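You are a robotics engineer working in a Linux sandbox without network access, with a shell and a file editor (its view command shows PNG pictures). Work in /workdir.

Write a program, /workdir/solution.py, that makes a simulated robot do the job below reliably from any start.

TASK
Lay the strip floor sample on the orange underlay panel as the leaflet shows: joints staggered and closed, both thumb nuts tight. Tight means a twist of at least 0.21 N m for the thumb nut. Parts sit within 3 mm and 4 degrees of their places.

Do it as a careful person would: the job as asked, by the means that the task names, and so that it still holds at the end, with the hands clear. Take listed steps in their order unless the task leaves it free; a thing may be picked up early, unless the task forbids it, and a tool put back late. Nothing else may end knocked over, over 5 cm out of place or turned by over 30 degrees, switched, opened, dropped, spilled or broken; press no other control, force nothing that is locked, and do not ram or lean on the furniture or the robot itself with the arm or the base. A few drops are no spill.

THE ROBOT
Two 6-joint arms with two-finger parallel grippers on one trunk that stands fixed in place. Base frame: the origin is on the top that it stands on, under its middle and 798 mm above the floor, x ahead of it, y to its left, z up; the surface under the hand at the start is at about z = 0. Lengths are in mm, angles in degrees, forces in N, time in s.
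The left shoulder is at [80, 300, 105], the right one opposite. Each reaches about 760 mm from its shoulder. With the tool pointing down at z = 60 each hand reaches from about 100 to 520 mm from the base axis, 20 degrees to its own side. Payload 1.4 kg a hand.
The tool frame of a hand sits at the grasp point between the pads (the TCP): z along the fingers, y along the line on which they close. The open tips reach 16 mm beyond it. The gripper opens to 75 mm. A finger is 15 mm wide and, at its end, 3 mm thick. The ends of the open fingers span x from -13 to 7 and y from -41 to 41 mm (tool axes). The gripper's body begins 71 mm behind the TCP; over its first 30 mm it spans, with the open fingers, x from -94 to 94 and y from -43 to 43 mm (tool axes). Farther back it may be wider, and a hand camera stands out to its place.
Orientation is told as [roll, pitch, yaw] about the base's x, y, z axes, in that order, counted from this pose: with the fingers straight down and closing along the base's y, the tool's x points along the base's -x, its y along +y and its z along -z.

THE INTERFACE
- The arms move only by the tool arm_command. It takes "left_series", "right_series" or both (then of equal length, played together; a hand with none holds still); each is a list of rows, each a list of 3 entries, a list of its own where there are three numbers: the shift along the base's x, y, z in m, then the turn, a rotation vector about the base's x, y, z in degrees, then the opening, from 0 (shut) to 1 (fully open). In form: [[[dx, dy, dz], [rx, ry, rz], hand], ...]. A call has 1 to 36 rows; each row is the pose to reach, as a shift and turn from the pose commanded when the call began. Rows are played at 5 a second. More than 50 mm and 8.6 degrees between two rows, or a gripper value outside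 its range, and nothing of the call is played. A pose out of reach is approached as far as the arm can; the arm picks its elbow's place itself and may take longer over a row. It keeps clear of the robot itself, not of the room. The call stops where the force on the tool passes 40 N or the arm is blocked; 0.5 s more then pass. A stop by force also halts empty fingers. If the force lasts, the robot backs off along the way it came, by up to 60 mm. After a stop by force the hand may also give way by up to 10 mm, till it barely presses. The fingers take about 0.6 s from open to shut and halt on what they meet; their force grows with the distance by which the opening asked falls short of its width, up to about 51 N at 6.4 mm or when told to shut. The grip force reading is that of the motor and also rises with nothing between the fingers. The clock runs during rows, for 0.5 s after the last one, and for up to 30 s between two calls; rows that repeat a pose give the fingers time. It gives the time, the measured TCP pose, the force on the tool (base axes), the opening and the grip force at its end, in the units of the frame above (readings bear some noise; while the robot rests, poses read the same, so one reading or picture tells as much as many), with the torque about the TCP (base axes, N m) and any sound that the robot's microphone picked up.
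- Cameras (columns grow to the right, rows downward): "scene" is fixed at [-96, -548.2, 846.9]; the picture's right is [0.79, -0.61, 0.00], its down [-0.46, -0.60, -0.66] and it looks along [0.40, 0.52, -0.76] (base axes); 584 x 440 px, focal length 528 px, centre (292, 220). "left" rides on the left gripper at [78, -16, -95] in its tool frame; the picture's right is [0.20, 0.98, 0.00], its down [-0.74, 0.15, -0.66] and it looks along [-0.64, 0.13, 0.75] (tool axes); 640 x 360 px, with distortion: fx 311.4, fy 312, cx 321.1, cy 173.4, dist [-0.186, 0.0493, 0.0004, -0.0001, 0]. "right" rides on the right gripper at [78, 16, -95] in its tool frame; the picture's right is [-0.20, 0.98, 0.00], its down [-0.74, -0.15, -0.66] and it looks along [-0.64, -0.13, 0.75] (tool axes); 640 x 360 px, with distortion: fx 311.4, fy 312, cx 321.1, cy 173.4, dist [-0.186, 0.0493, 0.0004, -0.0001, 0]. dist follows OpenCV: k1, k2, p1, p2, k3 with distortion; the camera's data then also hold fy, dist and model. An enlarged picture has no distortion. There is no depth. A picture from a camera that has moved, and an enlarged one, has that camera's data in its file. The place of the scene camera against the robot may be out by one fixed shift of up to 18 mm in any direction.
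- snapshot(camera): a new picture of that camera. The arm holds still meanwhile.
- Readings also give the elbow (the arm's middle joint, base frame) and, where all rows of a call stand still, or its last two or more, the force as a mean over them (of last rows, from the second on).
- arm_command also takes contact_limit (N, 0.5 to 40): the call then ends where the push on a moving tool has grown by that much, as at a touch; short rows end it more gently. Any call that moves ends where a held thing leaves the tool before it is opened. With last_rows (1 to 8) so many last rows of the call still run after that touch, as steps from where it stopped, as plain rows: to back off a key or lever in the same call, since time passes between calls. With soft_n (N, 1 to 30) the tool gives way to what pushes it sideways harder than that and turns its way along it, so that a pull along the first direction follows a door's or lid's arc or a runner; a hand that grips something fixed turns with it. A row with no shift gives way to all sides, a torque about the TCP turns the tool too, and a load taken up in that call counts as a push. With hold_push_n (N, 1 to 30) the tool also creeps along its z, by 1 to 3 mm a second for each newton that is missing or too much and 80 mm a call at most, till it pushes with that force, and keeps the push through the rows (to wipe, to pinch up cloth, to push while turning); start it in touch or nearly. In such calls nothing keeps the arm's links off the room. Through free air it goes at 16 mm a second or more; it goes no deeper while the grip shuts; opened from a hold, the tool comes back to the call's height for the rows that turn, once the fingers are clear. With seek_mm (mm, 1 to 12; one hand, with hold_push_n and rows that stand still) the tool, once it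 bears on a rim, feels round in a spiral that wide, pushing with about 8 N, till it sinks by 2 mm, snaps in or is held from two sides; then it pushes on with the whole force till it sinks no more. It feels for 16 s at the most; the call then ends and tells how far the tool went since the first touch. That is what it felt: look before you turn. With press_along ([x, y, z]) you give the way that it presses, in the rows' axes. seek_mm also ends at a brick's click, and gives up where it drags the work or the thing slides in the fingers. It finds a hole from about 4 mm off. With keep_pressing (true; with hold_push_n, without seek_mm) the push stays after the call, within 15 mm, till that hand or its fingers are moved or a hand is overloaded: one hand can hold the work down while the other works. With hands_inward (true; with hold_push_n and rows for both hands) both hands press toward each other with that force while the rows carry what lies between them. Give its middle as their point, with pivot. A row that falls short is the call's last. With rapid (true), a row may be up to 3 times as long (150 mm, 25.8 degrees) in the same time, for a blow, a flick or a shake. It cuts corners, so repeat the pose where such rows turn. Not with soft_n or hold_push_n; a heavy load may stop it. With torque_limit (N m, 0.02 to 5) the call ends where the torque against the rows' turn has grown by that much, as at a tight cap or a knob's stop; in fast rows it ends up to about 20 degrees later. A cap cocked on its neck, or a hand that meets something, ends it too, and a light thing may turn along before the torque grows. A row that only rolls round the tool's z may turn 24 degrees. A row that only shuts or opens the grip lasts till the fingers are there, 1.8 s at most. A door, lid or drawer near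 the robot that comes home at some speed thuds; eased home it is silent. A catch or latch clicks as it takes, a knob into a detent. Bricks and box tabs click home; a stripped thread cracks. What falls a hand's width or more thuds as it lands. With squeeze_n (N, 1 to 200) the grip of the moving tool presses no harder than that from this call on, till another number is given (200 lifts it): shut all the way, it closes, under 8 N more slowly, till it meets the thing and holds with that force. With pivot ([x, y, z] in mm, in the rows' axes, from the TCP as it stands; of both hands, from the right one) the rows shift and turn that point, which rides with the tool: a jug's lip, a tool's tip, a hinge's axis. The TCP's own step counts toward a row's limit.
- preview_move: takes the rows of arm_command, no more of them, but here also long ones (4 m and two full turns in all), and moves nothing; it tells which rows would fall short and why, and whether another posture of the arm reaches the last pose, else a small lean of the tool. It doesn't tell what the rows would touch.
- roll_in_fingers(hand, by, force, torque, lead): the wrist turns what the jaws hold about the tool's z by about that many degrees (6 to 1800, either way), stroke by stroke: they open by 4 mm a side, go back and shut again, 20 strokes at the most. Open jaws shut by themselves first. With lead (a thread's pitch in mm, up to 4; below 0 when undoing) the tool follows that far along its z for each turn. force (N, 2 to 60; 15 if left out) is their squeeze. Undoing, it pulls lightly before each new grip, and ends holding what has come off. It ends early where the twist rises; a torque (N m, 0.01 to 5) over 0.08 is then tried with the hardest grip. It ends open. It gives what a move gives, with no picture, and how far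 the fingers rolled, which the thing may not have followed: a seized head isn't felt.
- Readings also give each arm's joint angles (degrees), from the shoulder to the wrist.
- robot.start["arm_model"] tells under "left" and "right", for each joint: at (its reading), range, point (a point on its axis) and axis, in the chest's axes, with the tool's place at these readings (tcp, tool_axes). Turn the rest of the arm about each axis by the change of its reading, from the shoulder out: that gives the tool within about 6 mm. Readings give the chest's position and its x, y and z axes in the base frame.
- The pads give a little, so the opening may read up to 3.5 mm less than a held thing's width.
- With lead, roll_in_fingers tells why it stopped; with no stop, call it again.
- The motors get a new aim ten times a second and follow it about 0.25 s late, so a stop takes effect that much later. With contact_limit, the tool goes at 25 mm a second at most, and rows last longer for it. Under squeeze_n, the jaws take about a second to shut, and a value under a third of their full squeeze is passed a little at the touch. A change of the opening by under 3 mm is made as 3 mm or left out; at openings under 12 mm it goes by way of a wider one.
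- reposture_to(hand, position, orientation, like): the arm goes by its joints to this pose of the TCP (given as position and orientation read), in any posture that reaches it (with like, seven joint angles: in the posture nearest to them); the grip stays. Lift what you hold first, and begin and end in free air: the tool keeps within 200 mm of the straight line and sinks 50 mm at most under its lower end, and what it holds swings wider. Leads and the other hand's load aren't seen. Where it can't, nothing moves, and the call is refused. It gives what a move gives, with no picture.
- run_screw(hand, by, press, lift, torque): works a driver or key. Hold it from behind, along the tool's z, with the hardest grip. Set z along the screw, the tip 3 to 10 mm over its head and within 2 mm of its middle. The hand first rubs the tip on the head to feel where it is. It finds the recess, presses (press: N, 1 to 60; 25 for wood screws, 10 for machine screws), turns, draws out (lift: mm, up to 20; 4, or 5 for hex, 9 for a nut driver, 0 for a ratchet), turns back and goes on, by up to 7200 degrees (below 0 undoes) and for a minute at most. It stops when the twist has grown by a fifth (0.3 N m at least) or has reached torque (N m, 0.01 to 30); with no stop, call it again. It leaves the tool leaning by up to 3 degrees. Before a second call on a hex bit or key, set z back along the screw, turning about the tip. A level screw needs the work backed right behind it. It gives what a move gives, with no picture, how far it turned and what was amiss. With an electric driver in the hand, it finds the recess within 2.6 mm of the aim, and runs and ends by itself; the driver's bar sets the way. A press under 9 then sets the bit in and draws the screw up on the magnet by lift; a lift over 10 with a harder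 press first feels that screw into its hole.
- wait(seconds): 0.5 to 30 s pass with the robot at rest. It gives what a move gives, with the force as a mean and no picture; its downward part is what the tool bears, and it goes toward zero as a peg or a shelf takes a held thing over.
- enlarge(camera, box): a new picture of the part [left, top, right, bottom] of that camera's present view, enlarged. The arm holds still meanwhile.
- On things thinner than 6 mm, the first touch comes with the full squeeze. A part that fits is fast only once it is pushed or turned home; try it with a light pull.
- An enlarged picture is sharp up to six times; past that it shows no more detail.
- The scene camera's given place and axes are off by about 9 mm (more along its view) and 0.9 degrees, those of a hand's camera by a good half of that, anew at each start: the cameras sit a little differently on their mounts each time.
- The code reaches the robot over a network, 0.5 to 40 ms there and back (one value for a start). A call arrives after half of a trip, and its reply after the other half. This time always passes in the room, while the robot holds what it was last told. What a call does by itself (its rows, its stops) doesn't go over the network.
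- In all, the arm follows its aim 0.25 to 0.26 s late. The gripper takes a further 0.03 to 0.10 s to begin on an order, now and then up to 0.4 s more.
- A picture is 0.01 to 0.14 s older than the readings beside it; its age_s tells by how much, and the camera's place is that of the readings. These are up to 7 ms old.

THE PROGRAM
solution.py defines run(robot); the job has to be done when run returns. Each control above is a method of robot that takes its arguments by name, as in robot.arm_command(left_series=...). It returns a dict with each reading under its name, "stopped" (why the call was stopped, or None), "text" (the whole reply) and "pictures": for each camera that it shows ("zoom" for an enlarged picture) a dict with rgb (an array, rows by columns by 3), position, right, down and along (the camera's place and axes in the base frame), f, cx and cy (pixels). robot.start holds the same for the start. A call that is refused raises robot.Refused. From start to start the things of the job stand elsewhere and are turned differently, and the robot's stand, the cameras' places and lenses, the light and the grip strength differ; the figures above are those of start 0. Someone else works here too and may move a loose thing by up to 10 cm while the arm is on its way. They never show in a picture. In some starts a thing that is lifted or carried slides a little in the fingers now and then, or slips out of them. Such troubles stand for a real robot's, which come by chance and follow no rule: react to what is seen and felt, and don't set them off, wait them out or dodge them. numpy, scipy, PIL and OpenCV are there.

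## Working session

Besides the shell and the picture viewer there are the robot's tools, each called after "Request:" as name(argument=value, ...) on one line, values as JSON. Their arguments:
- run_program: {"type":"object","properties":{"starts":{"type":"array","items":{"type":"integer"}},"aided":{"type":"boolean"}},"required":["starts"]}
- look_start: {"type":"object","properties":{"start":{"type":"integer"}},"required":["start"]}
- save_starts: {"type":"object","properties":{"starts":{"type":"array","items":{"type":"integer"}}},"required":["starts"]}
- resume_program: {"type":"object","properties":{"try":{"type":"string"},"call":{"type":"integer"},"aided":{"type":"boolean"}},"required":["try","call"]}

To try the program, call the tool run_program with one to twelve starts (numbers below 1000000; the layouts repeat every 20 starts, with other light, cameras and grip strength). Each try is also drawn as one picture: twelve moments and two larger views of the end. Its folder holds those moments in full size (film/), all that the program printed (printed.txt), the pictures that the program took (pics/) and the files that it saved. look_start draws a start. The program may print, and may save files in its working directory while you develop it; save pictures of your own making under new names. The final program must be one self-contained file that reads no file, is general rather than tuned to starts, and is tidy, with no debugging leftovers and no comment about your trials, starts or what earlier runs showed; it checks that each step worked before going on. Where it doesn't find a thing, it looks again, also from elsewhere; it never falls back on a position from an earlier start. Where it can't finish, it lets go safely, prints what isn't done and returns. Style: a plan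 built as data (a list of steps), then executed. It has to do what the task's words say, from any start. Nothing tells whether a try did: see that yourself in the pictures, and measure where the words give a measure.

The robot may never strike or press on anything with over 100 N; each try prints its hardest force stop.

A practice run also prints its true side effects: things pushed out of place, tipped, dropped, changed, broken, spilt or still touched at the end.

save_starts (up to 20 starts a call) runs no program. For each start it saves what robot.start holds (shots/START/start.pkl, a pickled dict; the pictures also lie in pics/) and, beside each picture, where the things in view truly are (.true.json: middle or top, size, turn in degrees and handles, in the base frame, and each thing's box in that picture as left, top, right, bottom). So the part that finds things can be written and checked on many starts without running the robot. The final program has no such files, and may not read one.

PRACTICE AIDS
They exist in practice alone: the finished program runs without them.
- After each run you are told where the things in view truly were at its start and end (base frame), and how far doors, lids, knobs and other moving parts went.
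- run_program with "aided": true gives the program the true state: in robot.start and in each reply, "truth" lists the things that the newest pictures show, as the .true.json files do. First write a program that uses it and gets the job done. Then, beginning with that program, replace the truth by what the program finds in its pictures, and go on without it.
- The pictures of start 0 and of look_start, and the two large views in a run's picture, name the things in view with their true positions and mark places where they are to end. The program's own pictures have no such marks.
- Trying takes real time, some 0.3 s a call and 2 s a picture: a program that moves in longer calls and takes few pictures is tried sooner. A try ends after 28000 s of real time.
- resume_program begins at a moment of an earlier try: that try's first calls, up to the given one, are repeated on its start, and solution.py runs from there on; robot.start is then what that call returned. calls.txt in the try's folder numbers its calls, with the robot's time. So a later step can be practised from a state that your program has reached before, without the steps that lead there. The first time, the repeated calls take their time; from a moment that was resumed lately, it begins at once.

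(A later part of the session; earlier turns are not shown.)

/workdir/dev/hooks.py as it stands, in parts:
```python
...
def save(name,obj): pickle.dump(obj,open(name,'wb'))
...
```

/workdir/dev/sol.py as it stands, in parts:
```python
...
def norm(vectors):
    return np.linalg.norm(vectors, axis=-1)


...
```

Request:
run_program(starts=[2003,2010,2014,2015,2016,2017,2018,2019,2006,2012,2001,2008])

```text
start 2003: the program ran to its end; ended at 1682 s after 837 calls; force stops 0; side effects: none; picture: runs/031_start2003/film.png
truly, at the start (base frame, mm): underlay panel middle [302.0, 16.0, 36.0], turned 79.0 degrees; long floor strip middle [203.0, 269.0, 18.0], turned 6.0 degrees; short floor strip middle [296.0, -377.0, 16.0], turned 4.0 degrees; short floor strip middle [214.0, -192.0, 18.0], turned 105.0 degrees; long floor strip middle [345.0, 247.0, 18.0], turned -97.0 degrees; long floor strip middle [426.0, 239.0, 18.0], turned -96.0 degrees; short floor strip middle [383.0, -206.0, 18.0], turned -94.0 degrees; short floor strip middle [465.0, -214.0, 18.0], turned -96.0 degrees; long floor strip middle [508.0, 231.0, 18.0], turned -94.0 degrees; skirting board middle [376.0, 358.0, 34.0], turned -6.0 degrees; threshold bar middle [312.0, -304.0, 18.0], turned -6.0 degrees; thumb nut middle [561.0, 368.0, 16.0], turned -68.0 degrees; thumb nut middle [425.0, -387.0, 12.0], turned -141.0 degrees; blue work board middle [357.0, 9.0, 5.0], turned -96.0 degrees; spirit level middle [680.0, -565.0, 26.0], turned 0.0 degrees; strip floor leaflet middle [725.0, -33.0, 133.0], turned -90.0 degrees
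truly, at the end (base frame, mm): underlay panel middle [302.0, 16.0, 36.0], turned 78.0 degrees; long floor strip middle [365.0, 51.0, 41.0], turned 78.0 degrees; short floor strip middle [326.0, 85.0, 41.0], turned 78.0 degrees; long floor strip middle [214.0, -15.0, 41.0], turned 78.0 degrees; long floor strip middle [277.0, 70.0, 41.0], turned 78.0 degrees; short floor strip middle [341.0, -66.0, 41.0], turned 79.0 degrees; short floor strip middle [253.0, -48.0, 41.0], turned 79.0 degrees; long floor strip middle [302.0, -33.0, 41.0], turned 79.0 degrees; skirting board middle [194.0, 39.0, 75.0], turned 78.0 degrees; threshold bar middle [400.0, -4.0, 41.0], turned 78.0 degrees; thumb nut middle [419.0, 84.0, 57.0], turned -91.0 degrees; thumb nut middle [382.0, -92.0, 57.0], turned 47.0 degrees
row 1, right strip: the short strip isn't where it was
The floor sample is laid, and both thumb nuts are tight.

start 2010: the program ran to its end; ended at 1576 s after 797 calls; force stops 0; side effects: none; picture: runs/031_start2010/film.png
truly, at the start (base frame, mm): underlay panel middle [358.0, 15.0, 36.0], turned -90.0 degrees; long floor strip middle [204.0, 253.0, 18.0], turned 83.0 degrees; short floor strip middle [206.0, -180.0, 18.0], turned 45.0 degrees; short floor strip middle [322.0, -196.0, 18.0], turned -89.0 degrees; long floor strip middle [324.0, 251.0, 18.0], turned -91.0 degrees; long floor strip middle [406.0, 251.0, 18.0], turned -90.0 degrees; short floor strip middle [404.0, -196.0, 18.0], turned -89.0 degrees; short floor strip middle [510.0, -287.0, 18.0], turned -96.0 degrees; long floor strip middle [488.0, 250.0, 18.0], turned -89.0 degrees; skirting board middle [458.0, 383.0, 34.0], turned -8.0 degrees; threshold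 bar middle [342.0, -301.0, 18.0], turned 0.0 degrees; thumb nut middle [674.0, 279.0, 7.0], turned -105.0 degrees; thumb nut middle [397.0, -393.0, 7.0], turned 88.0 degrees; blue work board middle [358.0, 15.0, 5.0], turned -90.0 degrees; spirit level middle [680.0, -565.0, 26.0], turned 0.0 degrees; strip floor leaflet middle [687.0, 2.0, 133.0], turned -88.0 degrees
truly, at the end (base frame, mm): underlay panel middle [358.0, 16.0, 36.0], turned -90.0 degrees; long floor strip middle [302.0, -32.0, 41.0], turned -90.0 degrees; short floor strip middle [302.0, 88.0, 41.0], turned -90.0 degrees; short floor strip middle [438.0, -57.0, 41.0], turned -90.0 degrees; long floor strip middle [438.0, 63.0, 41.0], turned -90.0 degrees; long floor strip middle [392.0, -32.0, 41.0], turned -90.0 degrees; short floor strip middle [392.0, 88.0, 41.0], turned -90.0 degrees; short floor strip middle [347.0, -56.0, 41.0], turned -90.0 degrees; long floor strip middle [347.0, 63.0, 41.0], turned -90.0 degrees; skirting board middle [468.0, 15.0, 75.0], turned -90.0 degrees; threshold bar middle [258.0, 15.0, 41.0], turned -90.0 degrees; thumb nut middle [257.0, -74.0, 57.0], turned 77.0 degrees
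row 4, right strip: the long strip slipped out of the fingers
The floor sample is laid, and both thumb nuts are tight.

start 2014: the program ran to its end; ended at 1724 s after 840 calls; force stops 0; side effects: none; picture: runs/031_start2014/film.png
truly, at the start (base frame, mm): underlay panel middle [391.0, -50.0, 36.0], turned -90.0 degrees; long floor strip middle [274.0, 186.0, 18.0], turned -91.0 degrees; short floor strip middle [196.0, -199.0, 17.0], turned 132.0 degrees; short floor strip middle [357.0, -261.0, 18.0], turned -89.0 degrees; long floor strip middle [357.0, 186.0, 18.0], turned -91.0 degrees; long floor strip middle [438.0, 186.0, 18.0], turned -90.0 degrees; short floor strip middle [439.0, -261.0, 18.0], turned -89.0 degrees; short floor strip middle [520.0, -261.0, 18.0], turned -90.0 degrees; long floor strip middle [521.0, 186.0, 18.0], turned -89.0 degrees; skirting board middle [329.0, 376.0, 11.0], turned -6.0 degrees; threshold bar middle [377.0, -366.0, 18.0], turned 0.0 degrees; thumb nut middle [532.0, -441.0, 9.0], turned 129.0 degrees; blue work board middle [392.0, -50.0, 5.0], turned -90.0 degrees; strip floor leaflet middle [732.0, -77.0, 133.0], turned -93.0 degrees; spirit level middle [680.0, -615.0, 26.0], turned 0.0 degrees
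truly, at the end (base frame, mm): underlay panel middle [390.0, -51.0, 36.0], turned -89.0 degrees; long floor strip middle [380.0, -3.0, 41.0], turned -89.0 degrees; short floor strip middle [335.0, 21.0, 41.0], turned -89.0 degrees; short floor strip middle [471.0, -122.0, 41.0], turned -89.0 degrees; long floor strip middle [470.0, -2.0, 41.0], turned -89.0 degrees; long floor strip middle [426.0, -97.0, 41.0], turned -89.0 degrees; short floor strip middle [425.0, 23.0, 41.0], turned -89.0 degrees; short floor strip middle [381.0, -123.0, 41.0], turned -89.0 degrees; long floor strip middle [336.0, -98.0, 41.0], turned -89.0 degrees; skirting board middle [501.0, -50.0, 75.0], turned -89.0 degrees; threshold bar middle [290.0, -52.0, 41.0], turned -89.0 degrees; thumb nut middle [291.0, -142.0, 57.0], turned -55.0 degrees; thumb nut middle [289.0, 38.0, 57.0], turned -92.0 degrees
row 2, right strip: the long strip isn't where it was
The floor sample is laid, and both thumb nuts are tight.

start 2015: the program ran to its end; ended at 2251 s after 1166 calls; force stops 0; side effects: none; picture: runs/031_start2015/film.png
truly, at the start (base frame, mm): underlay panel middle [391.0, 0.0, 36.0], turned -90.0 degrees; long floor strip middle [299.0, 285.0, 18.0], turned -173.0 degrees; short floor strip middle [255.0, -219.0, 18.0], turned -119.0 degrees; short floor strip middle [357.0, -211.0, 18.0], turned -89.0 degrees; long floor strip middle [195.0, 69.0, 17.0], turned -75.0 degrees; long floor strip middle [438.0, 236.0, 18.0], turned -90.0 degrees; short floor strip middle [494.0, -196.0, 18.0], turned 36.0 degrees; short floor strip middle [593.0, -312.0, 16.0], turned -83.0 degrees; long floor strip middle [562.0, 274.0, 18.0], turned -160.0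 degrees; skirting board middle [377.0, 349.0, 34.0], turned 0.0 degrees; threshold bar middle [283.0, -339.0, 18.0], turned 4.0 degrees; thumb nut middle [379.0, 163.0, 16.0], turned -159.0 degrees; thumb nut middle [481.0, -387.0, 12.0], turned -82.0 degrees; blue work board middle [392.0, 0.0, 5.0], turned -90.0 degrees; spirit level middle [680.0, -565.0, 26.0], turned 0.0 degrees; strip floor leaflet middle [732.0, -21.0, 133.0], turned -88.0 degrees
truly, at the end (base frame, mm): underlay panel middle [390.0, 1.0, 36.0], turned -90.0 degrees; long floor strip middle [335.0, -45.0, 41.0], turned -90.0 degrees; short floor strip middle [470.0, -71.0, 41.0], turned -90.0 degrees; short floor strip middle [426.0, 74.0, 41.0], turned -90.0 degrees; long floor strip middle [425.0, -46.0, 41.0], turned -90.0 degrees; long floor strip middle [471.0, 49.0, 41.0], turned -90.0 degrees; short floor strip middle [380.0, -71.0, 41.0], turned -90.0 degrees; short floor strip middle [336.0, 75.0, 41.0], turned -90.0 degrees; long floor strip middle [381.0, 49.0, 41.0], turned -90.0 degrees; skirting board middle [501.0, 1.0, 75.0], turned -90.0 degrees; threshold bar middle [290.0, 2.0, 41.0], turned -90.0 degrees; thumb nut middle [290.0, 92.0, 57.0], turned 159.0 degrees; thumb nut middle [289.0, -88.0, 57.0], turned 70.0 degrees
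row 1, right strip: the short strip slipped out of the fingers
row 1, right strip: the short strip isn't where it was
row 4, left strip: the short strip had to be moved within reach
row 4, left strip: the short strip slipped out of the fingers
row 4, left strip: the way is out of the right arm's reach
row 4, left strip: the short strip had to be moved within reach
threshold bar: the threshold bar slipped out of the fingers
The floor sample is laid, and both thumb nuts are tight.

start 2016: the program ran to its end; ended at 1509 s after 754 calls; force stops 0; side effects: none; picture: runs/031_start2016/film.png
truly, at the start (base frame, mm): underlay panel middle [391.0, 0.0, 36.0], turned -90.0 degrees; long floor strip middle [227.0, 205.0, 18.0], turned -150.0 degrees; short floor strip middle [357.0, -211.0, 18.0], turned -89.0 degrees; long floor strip middle [357.0, 236.0, 18.0], turned -91.0 degrees; long floor strip middle [438.0, 236.0, 18.0], turned -90.0 degrees; short floor strip middle [439.0, -211.0, 18.0], turned -89.0 degrees; short floor strip middle [563.0, -280.0, 18.0], turned 163.0 degrees; long floor strip middle [521.0, 236.0, 18.0], turned -89.0 degrees; skirting board middle [377.0, 349.0, 34.0], turned 0.0 degrees; threshold bar middle [389.0, -395.0, 17.0], turned -107.0 degrees; thumb nut middle [281.0, 301.0, 16.0], turned 102.0 degrees; thumb nut middle [279.0, -334.0, 16.0], turned 90.0 degrees; blue work board middle [392.0, 0.0, 5.0], turned -90.0 degrees; spirit level middle [680.0, -565.0, 26.0], turned 0.0 degrees; strip floor leaflet middle [730.0, 11.0, 133.0], turned -84.0 degrees
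truly, at the end (base frame, mm): underlay panel middle [391.0, 0.0, 36.0], turned -90.0 degrees; long floor strip middle [381.0, 48.0, 41.0], turned -90.0 degrees; short floor strip middle [427.0, 73.0, 41.0], turned -90.0 degrees; short floor strip middle [471.0, -73.0, 41.0], turned -90.0 degrees; long floor strip middle [471.0, 48.0, 41.0], turned -90.0 degrees; long floor strip middle [426.0, -47.0, 41.0], turned -90.0 degrees; short floor strip middle [381.0, -72.0, 41.0], turned -90.0 degrees; short floor strip middle [336.0, 73.0, 41.0], turned -90.0 degrees; long floor strip middle [336.0, -47.0, 41.0], turned -90.0 degrees; skirting board middle [502.0, -1.0, 75.0], turned -90.0 degrees; threshold bar middle [290.0, -1.0, 41.0], turned -90.0 degrees; thumb nut middle [291.0, 90.0, 57.0], turned 135.0 degrees; thumb nut middle [290.0, -90.0, 57.0], turned -148.0 degrees
The floor sample is laid, and both thumb nuts are tight.

start 2017: the program ran to its end; ended at 1944 s after 979 calls; force stops 0; side effects: none; picture: runs/031_start2017/film.png
truly, at the start (base frame, mm): underlay panel middle [391.0, -100.0, 36.0], turned -90.0 degrees; long floor strip middle [216.0, 160.0, 18.0], turned 58.0 degrees; short floor strip middle [223.0, -311.0, 18.0], turned -70.0 degrees; short floor strip middle [192.0, -158.0, 17.0], turned -145.0 degrees; long floor strip middle [357.0, 136.0, 18.0], turned -91.0 degrees; long floor strip middle [438.0, 136.0, 18.0], turned -90.0 degrees; short floor strip middle [507.0, -301.0, 18.0], turned 130.0 degrees; short floor strip middle [446.0, -481.0, 18.0], turned -3.0 degrees; long floor strip middle [521.0, 136.0, 18.0], turned -89.0 degrees; skirting board middle [412.0, 295.0, 25.0], turned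 -1.0 degrees; threshold bar middle [377.0, -416.0, 18.0], turned 0.0 degrees; thumb nut middle [595.0, 176.0, 8.0], turned -163.0 degrees; thumb nut middle [573.0, -388.0, 16.0], turned 136.0 degrees; blue work board middle [392.0, -100.0, 5.0], turned -90.0 degrees; strip floor leaflet middle [725.0, -139.0, 133.0], turned -95.0 degrees
truly, at the end (base frame, mm): underlay panel middle [391.0, -99.0, 36.0], turned -90.0 degrees; long floor strip middle [426.0, -146.0, 41.0], turned -90.0 degrees; short floor strip middle [381.0, -170.0, 41.0], turned -90.0 degrees; short floor strip middle [427.0, -26.0, 41.0], turned -90.0 degrees; long floor strip middle [472.0, -51.0, 41.0], turned -90.0 degrees; long floor strip middle [382.0, -51.0, 41.0], turned -90.0 degrees; short floor strip middle [337.0, -26.0, 41.0], turned -90.0 degrees; long floor strip middle [336.0, -146.0, 41.0], turned -90.0 degrees; skirting board middle [502.0, -99.0, 75.0], turned -90.0 degrees; threshold bar middle [291.0, -98.0, 41.0], turned -90.0 degrees; thumb nut middle [290.0, -188.0, 57.0], turned 42.0 degrees; thumb nut middle [292.0, -8.0, 57.0], turned -94.0 degrees
row 2, left strip: the short strip slipped out of the fingers
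skirting: no free way for the left arm
The floor sample is laid, and both thumb nuts are tight.

start 2018: the program ran to its end; ended at 2384 s after 1230 calls; force stops 0; side effects: none; picture: runs/031_start2018/film.png
truly, at the start (base frame, mm): underlay panel middle [428.0, 13.0, 36.0], turned 3.0 degrees; long floor strip middle [196.0, 167.0, 16.0], turned -91.0 degrees; short floor strip middle [203.0, -231.0, 18.0], turned -3.0 degrees; short floor strip middle [314.0, -165.0, 18.0], turned -172.0 degrees; long floor strip middle [357.0, 236.0, 18.0], turned -91.0 degrees; long floor strip middle [438.0, 236.0, 18.0], turned -90.0 degrees; short floor strip middle [189.0, -21.0, 16.0], turned 109.0 degrees; short floor strip middle [515.0, -228.0, 18.0], turned 150.0 degrees; long floor strip middle [521.0, 236.0, 18.0], turned -89.0 degrees; skirting board middle [342.0, 367.0, 34.0], turned -16.0 degrees; threshold bar middle [370.0, -370.0, 18.0], turned -28.0 degrees; thumb nut middle [547.0, 352.0, 16.0], turned -90.0 degrees; thumb nut middle [540.0, -347.0, 16.0], turned 3.0 degrees; blue work board middle [392.0, 0.0, 5.0], turned -90.0 degrees; spirit level middle [680.0, -565.0, 26.0], turned 0.0 degrees; strip floor leaflet middle [725.0, -38.0, 133.0], turned -98.0 degrees
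truly, at the end (base frame, mm): underlay panel middle [428.0, 12.0, 36.0], turned 2.0 degrees; long floor strip middle [477.0, -41.0, 41.0], turned 2.0 degrees; short floor strip middle [353.0, 44.0, 41.0], turned 2.0 degrees; short floor strip middle [499.0, 5.0, 41.0], turned 2.0 degrees; long floor strip middle [376.0, 90.0, 41.0], turned 2.0 degrees; long floor strip middle [473.0, 50.0, 41.0], turned 2.0 degrees; short floor strip middle [357.0, -46.0, 41.0], turned 2.0 degrees; short floor strip middle [497.0, 96.0, 41.0], turned 2.0 degrees; long floor strip middle [380.0, 1.0, 41.0], turned 2.0 degrees; skirting board middle [423.0, 123.0, 75.0], turned 2.0 degrees; threshold bar middle [431.0, -88.0, 41.0], turned 2.0 degrees; thumb nut middle [522.0, -84.0, 57.0], turned -42.0 degrees; thumb nut middle [342.0, -92.0, 57.0], turned -137.0 degrees
row 1, right strip: the short strip isn't where it was
row 4, left strip: no short strip is to be found
row 4, left strip: no free way for the right arm
row 4, right strip: the long strip isn't in the fingers
The floor sample is laid, and both thumb nuts are tight.

start 2019: the program ran to its end; ended at 2789 s after 1564 calls; force stops 0; side effects: none; picture: runs/031_start2019/film.png
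truly, at the start (base frame, mm): underlay panel middle [448.0, -167.0, 36.0], turned 89.0 degrees; long floor strip middle [185.0, 95.0, 16.0], turned -16.0 degrees; short floor strip middle [222.0, -365.0, 18.0], turned 172.0 degrees; short floor strip middle [357.0, -361.0, 18.0], turned -89.0 degrees; long floor strip middle [357.0, 86.0, 18.0], turned -91.0 degrees; long floor strip middle [438.0, 86.0, 18.0], turned -90.0 degrees; short floor strip middle [457.0, -370.0, 18.0], turned 150.0 degrees; short floor strip middle [588.0, -403.0, 17.0], turned -171.0 degrees; long floor strip middle [521.0, 86.0, 18.0], turned -89.0 degrees; skirting board middle [377.0, 199.0, 34.0], turned 0.0 degrees; threshold bar middle [337.0, -548.0, 17.0], turned 43.0 degrees; thumb nut middle [552.0, 237.0, 12.0], turned 179.0 degrees; thumb nut middle [554.0, -518.0, 16.0], turned -120.0 degrees; blue work board middle [392.0, -150.0, 5.0], turned -90.0 degrees; strip floor leaflet middle [719.0, -78.0, 133.0], turned -88.0 degrees
truly, at the end (base frame, mm): underlay panel middle [449.0, -166.0, 36.0], turned 89.0 degrees; long floor strip middle [367.0, -213.0, 41.0], turned 89.0 degrees; short floor strip middle [412.0, -239.0, 41.0], turned 89.0 degrees; short floor strip middle [369.0, -92.0, 41.0], turned 89.0 degrees; long floor strip middle [414.0, -117.0, 41.0], turned 89.0 degrees; long floor strip middle [457.0, -214.0, 41.0], turned 89.0 degrees; short floor strip middle [459.0, -93.0, 41.0], turned 89.0 degrees; short floor strip middle [502.0, -239.0, 41.0], turned 89.0 degrees; long floor strip middle [504.0, -119.0, 41.0], turned 89.0 degrees; skirting board middle [338.0, -164.0, 75.0], turned 89.0 degrees; threshold bar middle [548.0, -167.0, 41.0],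 turned 89.0 degrees; thumb nut middle [550.0, -77.0, 57.0], turned -174.0 degrees; thumb nut middle [548.0, -257.0, 57.0], turned -73.0 degrees
row 4, right strip: the long strip isn't where it was
row 4, right strip: the fingers don't get down round the long strip
row 4, right strip: the fingers don't get down round the long strip
row 4, right strip: the fingers don't get down round the long strip
right thumb nut: the fingers don't get down round the thumb nut
The floor sample is laid, and both thumb nuts are tight.

start 2006: the program ran to its end; ended at 1736 s after 857 calls; force stops 0; side effects: none; picture: runs/031_start2006/film.png
truly, at the start (base frame, mm): underlay panel middle [392.0, -102.0, 36.0], turned -90.0 degrees; long floor strip middle [213.0, 147.0, 18.0], turned -86.0 degrees; short floor strip middle [228.0, -322.0, 18.0], turned -125.0 degrees; short floor strip middle [406.0, -313.0, 18.0], turned 140.0 degrees; long floor strip middle [356.0, 134.0, 18.0], turned -91.0 degrees; long floor strip middle [438.0, 134.0, 18.0], turned -90.0 degrees; short floor strip middle [196.0, -170.0, 17.0], turned 155.0 degrees; short floor strip middle [451.0, -489.0, 16.0], turned -5.0 degrees; long floor strip middle [530.0, 156.0, 18.0], turned 95.0 degrees; skirting board middle [316.0, 300.0, 31.0], turned 19.0 degrees; threshold bar middle [379.0, -418.0, 18.0], turned 0.0 degrees; thumb nut middle [568.0, 278.0, 16.0], turned -107.0 degrees; thumb nut middle [572.0, -426.0, 16.0], turned 50.0 degrees; blue work board middle [392.0, -102.0, 5.0], turned -90.0 degrees; strip floor leaflet middle [742.0, -132.0, 133.0], turned -87.0 degrees
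truly, at the end (base frame, mm): underlay panel middle [392.0, -101.0, 36.0], turned -90.0 degrees; long floor strip middle [473.0, -53.0, 41.0], turned -90.0 degrees; short floor strip middle [427.0, -28.0, 41.0], turned -90.0 degrees; short floor strip middle [472.0, -173.0, 41.0], turned -90.0 degrees; long floor strip middle [427.0, -148.0, 41.0], turned -90.0 degrees; long floor strip middle [382.0, -53.0, 41.0], turned -90.0 degrees; short floor strip middle [382.0, -173.0, 41.0], turned -90.0 degrees; short floor strip middle [337.0, -28.0, 41.0], turned -90.0 degrees; long floor strip middle [337.0, -148.0, 41.0], turned -90.0 degrees; skirting board middle [503.0, -101.0, 75.0], turned -90.0 degrees; threshold bar middle [292.0, -100.0, 41.0], turned -90.0 degrees; thumb nut middle [292.0, -190.0, 57.0], turned 162.0 degrees; thumb nut middle [292.0, -10.0, 57.0], turned 176.0 degrees
row 3, right strip: the short strip isn't where it was
The floor sample is laid, and both thumb nuts are tight.

start 2012: the program ran to its end; ended at 2231 s after 1254 calls; force stops 0; side effects: none; picture: runs/031_start2012/film.png
truly, at the start (base frame, mm): underlay panel middle [454.0, 5.0, 36.0], turned 89.0 degrees; long floor strip middle [189.0, 247.0, 15.0], turned -92.0 degrees; short floor strip middle [204.0, -189.0, 18.0], turned -23.0 degrees; short floor strip middle [212.0, 83.0, 18.0], turned 130.0 degrees; long floor strip middle [305.0, 247.0, 18.0], turned -121.0 degrees; long floor strip middle [437.0, 239.0, 18.0], turned -91.0 degrees; short floor strip middle [433.0, -208.0, 18.0], turned -89.0 degrees; short floor strip middle [515.0, -209.0, 18.0], turned -91.0 degrees; long floor strip middle [519.0, 238.0, 18.0], turned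 -89.0 degrees; skirting board middle [377.0, 353.0, 34.0], turned 0.0 degrees; threshold bar middle [319.0, -337.0, 18.0], turned 100.0 degrees; thumb nut middle [547.0, 354.0, 16.0], turned -90.0 degrees; thumb nut middle [533.0, -384.0, 12.0], turned 57.0 degrees; blue work board middle [389.0, 3.0, 5.0], turned -90.0 degrees; strip floor leaflet middle [715.0, 47.0, 133.0], turned -91.0 degrees; spirit level middle [680.0, -565.0, 26.0], turned 0.0 degrees
truly, at the end (base frame, mm): underlay panel middle [456.0, 1.0, 36.0], turned 87.0 degrees; long floor strip middle [512.0, 45.0, 41.0], turned 88.0 degrees; short floor strip middle [469.0, 72.0, 41.0], turned 88.0 degrees; short floor strip middle [379.0, 76.0, 41.0], turned 88.0 degrees; long floor strip middle [373.0, -44.0, 41.0], turned 88.0 degrees; long floor strip middle [423.0, 50.0, 41.0], turned 88.0 degrees; short floor strip middle [417.0, -70.0, 41.0], turned 88.0 degrees; short floor strip middle [507.0, -75.0, 41.0], turned 87.0 degrees; long floor strip middle [463.0, -48.0, 41.0], turned 88.0 degrees; skirting board middle [345.0, 6.0, 75.0], turned 88.0 degrees; threshold bar middle [555.0, -3.0, 41.0], turned 88.0 degrees; thumb nut middle [560.0, 86.0, 57.0], turned -174.0 degrees; thumb nut middle [552.0, -94.0, 57.0], turned 171.0 degrees
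The floor sample is laid, and both thumb nuts are tight.

start 2001: the program ran to its end; ended at 1467 s after 737 calls; force stops 0; side effects: none; picture: runs/031_start2001/film.png
truly, at the start (base frame, mm): underlay panel middle [341.0, -100.0, 36.0], turned -90.0 degrees; long floor strip middle [265.0, 141.0, 18.0], turned -114.0 degrees; short floor strip middle [185.0, -324.0, 18.0], turned 37.0 degrees; short floor strip middle [412.0, -490.0, 16.0], turned -178.0 degrees; long floor strip middle [142.0, 116.0, 16.0], turned -96.0 degrees; long floor strip middle [388.0, 136.0, 18.0], turned -90.0 degrees; short floor strip middle [232.0, -443.0, 18.0], turned 61.0 degrees; short floor strip middle [536.0, -388.0, 17.0], turned 142.0 degrees; long floor strip middle [471.0, 136.0, 18.0], turned -89.0 degrees; skirting board middle [327.0, 249.0, 34.0], turned 0.0 degrees; threshold bar middle [315.0, -493.0, 17.0], turned 91.0 degrees; thumb nut middle [383.0, -431.0, 16.0], turned -172.0 degrees; blue work board middle [342.0, -100.0, 5.0], turned -90.0 degrees; strip floor leaflet middle [682.0, -105.0, 133.0], turned -88.0 degrees; spirit level middle [630.0, -665.0, 26.0], turned 0.0 degrees
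truly, at the end (base frame, mm): underlay panel middle [341.0, -99.0, 36.0], turned -90.0 degrees; long floor strip middle [422.0, -51.0, 41.0], turned -90.0 degrees; short floor strip middle [287.0, -25.0, 41.0], turned -90.0 degrees; short floor strip middle [377.0, -26.0, 41.0], turned -90.0 degrees; long floor strip middle [286.0, -145.0, 41.0], turned -90.0 degrees; long floor strip middle [376.0, -146.0, 41.0], turned -90.0 degrees; short floor strip middle [421.0, -171.0, 41.0], turned -90.0 degrees; short floor strip middle [331.0, -170.0, 41.0], turned -90.0 degrees; long floor strip middle [331.0, -51.0, 41.0], turned -90.0 degrees; skirting board middle [452.0, -100.0, 75.0], turned -90.0 degrees; threshold bar middle [242.0, -99.0, 41.0], turned -90.0 degrees; thumb nut middle [240.0, -188.0, 57.0], turned 14.0 degrees
The floor sample is laid, and both thumb nuts are tight.

start 2008: the program ran to its end; ended at 2064 s after 1061 calls; force stops 0; side effects: none; picture: runs/031_start2008/film.png
truly, at the start (base frame, mm): underlay panel middle [391.0, -150.0, 36.0], turned -90.0 degrees; long floor strip middle [208.0, 133.0, 18.0], turned 92.0 degrees; short floor strip middle [195.0, -264.0, 16.0], turned 91.0 degrees; short floor strip middle [357.0, -361.0, 18.0], turned -89.0 degrees; long floor strip middle [195.0, -86.0, 17.0], turned -114.0 degrees; long floor strip middle [373.0, 37.0, 18.0], turned -2.0 degrees; short floor strip middle [439.0, -361.0, 18.0], turned -89.0 degrees; short floor strip middle [521.0, -361.0, 18.0], turned -90.0 degrees; long floor strip middle [521.0, 86.0, 18.0], turned -89.0 degrees; skirting board middle [380.0, 244.0, 33.0], turned -153.0 degrees; threshold bar middle [414.0, -548.0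, 17.0], turned -81.0 degrees; thumb nut middle [556.0, -144.0, 16.0], turned -3.0 degrees; blue work board middle [392.0, -150.0, 5.0], turned -90.0 degrees; strip floor leaflet middle [732.0, -131.0, 133.0], turned -85.0 degrees
truly, at the end (base frame, mm): underlay panel middle [391.0, -150.0, 36.0], turned -90.0 degrees; long floor strip middle [427.0, -197.0, 41.0], turned -90.0 degrees; short floor strip middle [336.0, -77.0, 41.0], turned -90.0 degrees; short floor strip middle [472.0, -222.0, 41.0], turned -90.0 degrees; long floor strip middle [472.0, -102.0, 41.0], turned -90.0 degrees; long floor strip middle [381.0, -102.0, 41.0], turned -90.0 degrees; short floor strip middle [426.0, -77.0, 41.0], turned -90.0 degrees; short floor strip middle [382.0, -222.0, 41.0], turned -90.0 degrees; long floor strip middle [337.0, -198.0, 41.0], turned -90.0 degrees; skirting board middle [502.0, -149.0, 75.0], turned -90.0 degrees; threshold bar middle [291.0, -151.0, 41.0], turned -90.0 degrees; thumb nut middle [291.0, -241.0, 57.0], turned -52.0 degrees; thumb nut middle [291.0, -61.0, 57.0], turned 136.0 degrees
row 4, right strip: the long strip isn't where it was
skirting: the skirting doesn't go onto its pins
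The floor sample is laid, and both thumb nuts are tight.
```

```bash
cd /workdir; cmp solution.py /tmp/solution_C.py && echo same; ls runs | tail -14; ls runs/031_start2003 runs/031_start2003/film; ls runs/031_start2003/pics | tail -5; cat runs/031_start2003/printed.txt | head -20; tail -5 runs/031_start2003/calls.txt | cut -c1-300
```

```text
same
029_start1006
030_start1006
031_start2001
031_start2003
031_start2006
031_start2008
031_start2010
031_start2012
031_start2014
031_start2015
031_start2016
031_start2017
031_start2018
031_start2019
runs/031_start2003:
calls.txt
film
film.png
pics
printed.txt
solution.py

runs/031_start2003/film:
00_0s.png
01_42s.png
02_105s.png
03_170s.png
04_271s.png
05_387s.png
06_598s.png
07_820s.png
08_1019s.png
09_1198s.png
10_1483s.png
11_1682s.png
863_left.png
876_left.json
876_left.png
894_left.json
894_left.png
row 1, right strip: the short strip isn't where it was
The floor sample is laid, and both thumb nuts are tight.
833 1675.6 s snapshot
834 1676.5 s arm_command
835 1677.5 s arm_command
836 1678.4 s arm_command
837 1682.2 s arm_command
```

View /workdir/runs/031_start2003/film.png

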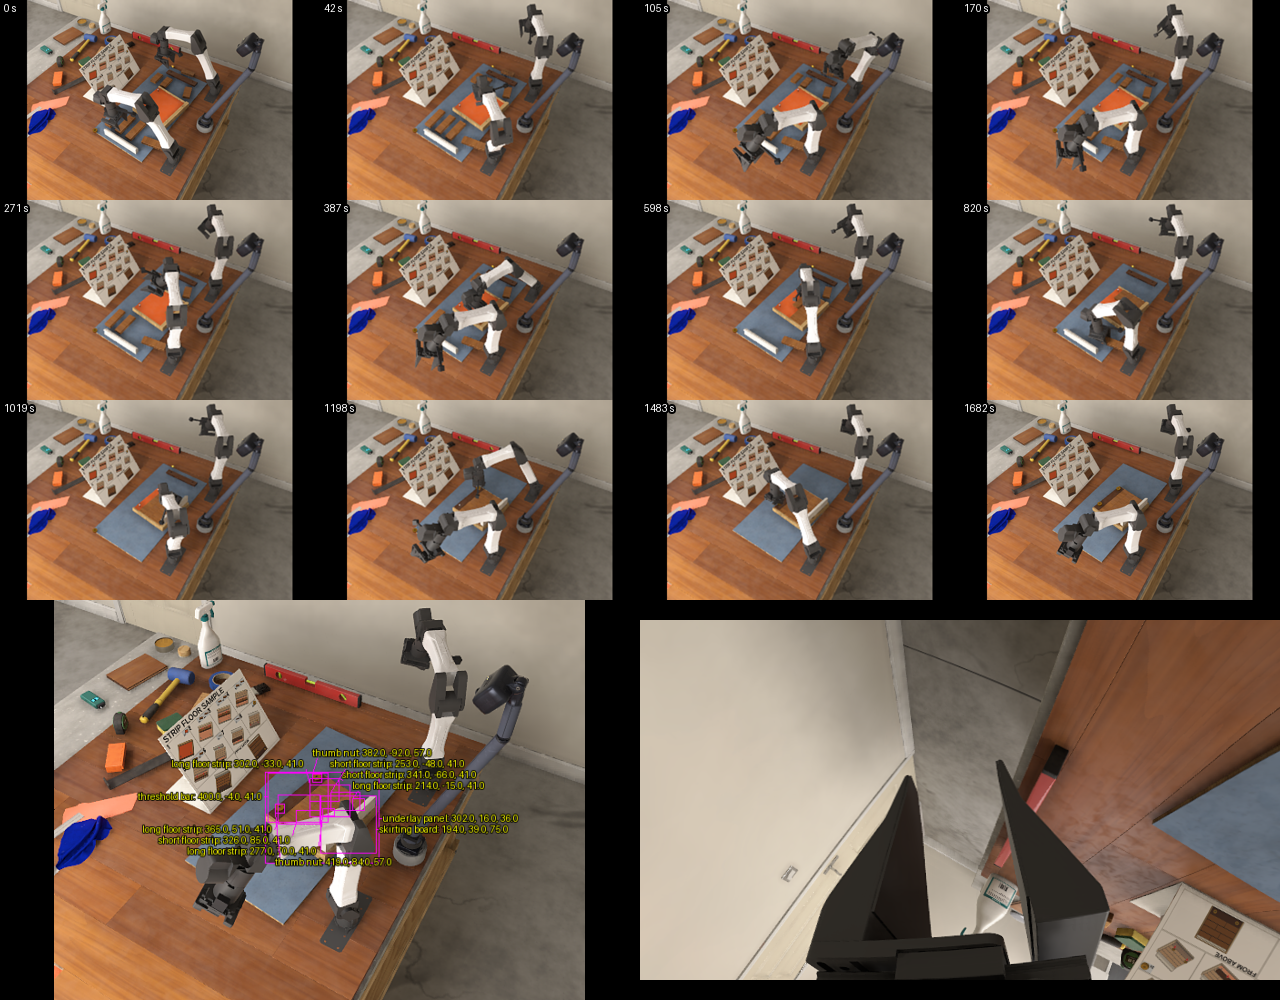

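```bash
cd /workdir; for s in 2003 2010 2017 2001; do echo $s; ls runs/031_start$s/pics/*.png | wc -l; ls runs/031_start$s/pics/*.png | sed 's/.*\///' | sort -n | tail -30 | tr '\n' ' '; echo; done; grep -c snapshot runs/031_start2003/calls.txt
```

```text
2003
147
616_right.png 620_right.png 627_right.png 632_right.png 638_right.png 641_right.png 652_right.png 655_right.png 659_right.png 662_right.png 666_right.png 673_right.png 690_right.png 703_right.png 716_right.png 728_right.png 741_right.png 754_right.png 772_right.png 778_left.png 781_left.png 784_left.png 794_left.png 812_left.png 826_left.png 838_left.png 851_left.png 863_left.png 876_left.png 894_left.png 
2010
140
570_right.png 578_right.png 584_right.png 588_right.png 591_right.png 594_right.png 597_right.png 605_right.png 626_left.png 641_left.png 654_left.png 667_left.png 679_left.png 692_left.png 711_left.png 715_left.png 718_left.png 721_left.png 730_left.png 738_left.png 741_left.png 744_left.png 751_left.png 770_left.png 784_left.png 797_left.png 809_left.png 821_left.png 834_left.png 853_left.png 
2017
177
770_right.png 773_right.png 776_right.png 779_right.png 782_right.png 790_right.png 806_right.png 819_right.png 833_right.png 846_right.png 859_right.png 876_right.png 881_left.png 884_left.png 887_left.png 896_left.png 900_left.png 903_left.png 914_right.png 917_right.png 920_right.png 929_right.png 946_right.png 962_right.png 975_right.png 989_right.png 1001_right.png 1013_right.png 1026_right.png 1039_right.png 
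2001
122
493_right.png 496_right.png 499_right.png 508_right.png 516_right.png 522_right.png 525_right.png 529_right.png 532_right.png 535_right.png 542_right.png 561_right.png 576_right.png 588_right.png 601_right.png 613_right.png 627_right.png 657_right.png 663_left.png 666_left.png 669_left.png 676_left.png 694_right.png 707_right.png 720_right.png 732_right.png 744_right.png 757_right.png 769_right.png 793_right.png 
144
```

```bash
cd /workdir; python3 - <<'E'
from PIL import Image, ImageDraw
sel=[(2003,'641_right'),(2003,'655_right'),(2003,'778_left'),(2010,'711_left'),(2010,'744_left'),(2010,'853_left'),(2017,'770_right'),(2017,'773_right'),(2017,'914_right'),(2001,'657_right'),(2001,'676_left'),(2001,'793_right')]
M=Image.new('RGB',(1920*2//3*1,4*240))
M=Image.new('RGB',(3*533,4*300))
for i,(s,n) in enumerate(sel):
    im=Image.open(f'runs/031_start{s}/pics/{n}.png').convert('RGB').resize((533,300));ImageDraw.Draw(im).text((4,4),f'{s} {n}',fill=(255,255,0))
    M.paste(im,(i%3*533,i//3*300))
M.save('/tmp/m.png')
E
```

```text
(no output)
```

View /tmp/m.png

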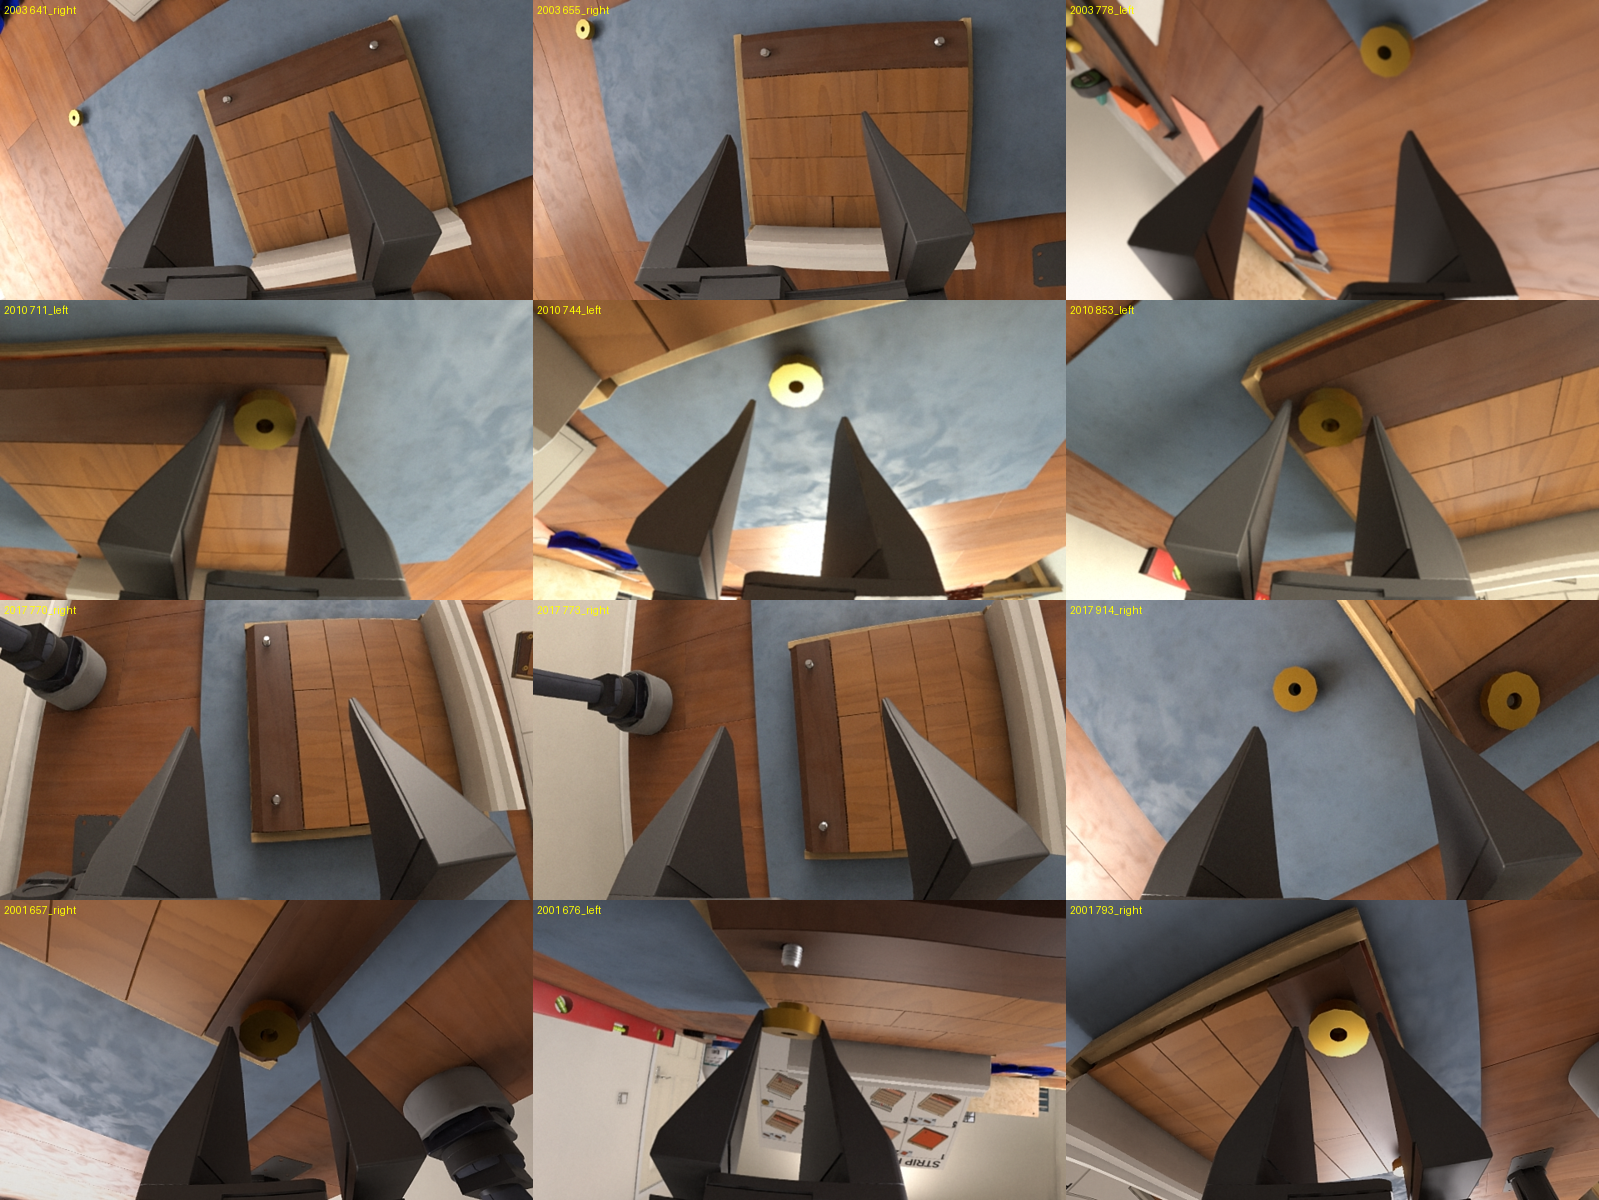

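```bash
cd /workdir; cat > /tmp/ends.py <<'E'
import numpy as np
D={
2003:((302,16,78),"L365,51,78 S326,85,78 L214,-15,78 L277,70,78 S341,-66,79 S253,-48,79 L302,-33,79 K194,39,78 T400,-4,78 N419,84 N382,-92"),
2010:((358,16,-90),"L302,-32,-90 S302,88,-90 S438,-57,-90 L438,63,-90 L392,-32,-90 S392,88,-90 S347,-56,-90 L347,63,-90 K468,15,-90 T258,15,-90 N257,-74"),
2014:((390,-51,-89),"L380,-3,-89 S335,21,-89 S471,-122,-89 L470,-2,-89 L426,-97,-89 S425,23,-89 S381,-123,-89 L336,-98,-89 K501,-50,-89 T290,-52,-89 N291,-142 N289,38"),
2015:((390,1,-90),"L335,-45,-90 S470,-71,-90 S426,74,-90 L425,-46,-90 L471,49,-90 S380,-71,-90 S336,75,-90 L381,49,-90 K501,1,-90 T290,2,-90 N290,92 N289,-88"),
2016:((391,0,-90),"L381,48,-90 S427,73,-90 S471,-73,-90 L471,48,-90 L426,-47,-90 S381,-72,-90 S336,73,-90 L336,-47,-90 K502,-1,-90 T290,-1,-90 N291,90 N290,-90"),
2017:((391,-99,-90),"L426,-146,-90 S381,-170,-90 S427,-26,-90 L472,-51,-90 L382,-51,-90 S337,-26,-90 L336,-146,-90 K502,-99,-90 T291,-98,-90 N290,-188 N292,-8"),
2018:((428,12,2),"L477,-41,2 S353,44,2 S499,5,2 L376,90,2 L473,50,2 S357,-46,2 S497,96,2 L380,1,2 K423,123,2 T431,-88,2 N522,-84 N342,-92"),
2019:((449,-166,89),"L367,-213,89 S412,-239,89 S369,-92,89 L414,-117,89 L457,-214,89 S459,-93,89 S502,-239,89 L504,-119,89 K338,-164,89 T548,-167,89 N550,-77 N548,-257"),
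2006:((392,-101,-90),"L473,-53,-90 S427,-28,-90 S472,-173,-90 L427,-148,-90 L382,-53,-90 S382,-173,-90 S337,-28,-90 L337,-148,-90 K503,-101,-90 T292,-100,-90 N292,-190 N292,-10"),
2012:((456,1,87),"L512,45,88 S469,72,88 S379,76,88 L373,-44,88 L423,50,88 S417,-70,88 S507,-75,87 L463,-48,88 K345,6,88 T555,-3,88 N560,86 N552,-94"),
2001:((341,-99,-90),"L422,-51,-90 S287,-25,-90 S377,-26,-90 L286,-145,-90 L376,-146,-90 S421,-171,-90 S331,-170,-90 L331,-51,-90 K452,-100,-90 T242,-99,-90 N240,-188"),
2008:((391,-150,-90),"L427,-197,-90 S336,-77,-90 S472,-222,-90 L472,-102,-90 L381,-102,-90 S426,-77,-90 S382,-222,-90 L337,-198,-90 K502,-149,-90 T291,-151,-90 N291,-241 N291,-61")}
rows=[80.6,35.6,-9.4,-54.4]
P={'L':[(-47.5 if i%2==0 else 47.5,y) for i,y in enumerate(rows)],'S':[(72.5 if i%2==0 else -72.5,y) for i,y in enumerate(rows)],'K':[(0,110.5)],'T':[(0,-100.7)],'N':[(-90,-100.7),(90,-100.7)]}
for s,((px,py,pa),t) in D.items():
    best=None
    for da in np.linspace(-.5,.5,11):
        a=np.radians(pa+da);R=np.array([[np.cos(a),-np.sin(a)],[np.sin(a),np.cos(a)]]);e=[];ang=[]
        for w in t.split():
            v=[float(x) for x in w[1:].split(',')];p=R.T@(np.array(v[:2])-(px,py))
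            e.append(min(np.linalg.norm(p-q) for q in P[w[0]]))
            if len(v)>2: ang.append(abs(v[2]-pa))
        if best is None or sum(np.square(e))<best[0]: best=(sum(np.square(e)),max(e),max(ang),len(e))
    print(s,'worst mm %.1f  worst deg %.0f  listed %d'%best[1:])
E
python3 /tmp/ends.py; for s in 2003 2015 2019; do cut -d' ' -f4- runs/031_start$s/calls.txt | sort | uniq -c | sort -rn | head -8; done
```

```text
2003 worst mm 0.8  worst deg 1  listed 11
2010 worst mm 1.7  worst deg 0  listed 11
2014 worst mm 1.1  worst deg 0  listed 12
2015 worst mm 1.2  worst deg 0  listed 12
2016 worst mm 1.2  worst deg 0  listed 12
2017 worst mm 1.4  worst deg 0  listed 11
2018 worst mm 1.9  worst deg 0  listed 12
2019 worst mm 1.7  worst deg 0  listed 12
2006 worst mm 1.2  worst deg 0  listed 12
2012 worst mm 1.7  worst deg 1  listed 12
2001 worst mm 1.8  worst deg 0  listed 11
2008 worst mm 1.4  worst deg 0  listed 12
    689 arm_command
    144 snapshot
      4 reposture_to
    926 arm_command
    224 snapshot
     16 reposture_to
   1292 arm_command
    260 snapshot
     12 reposture_to
```

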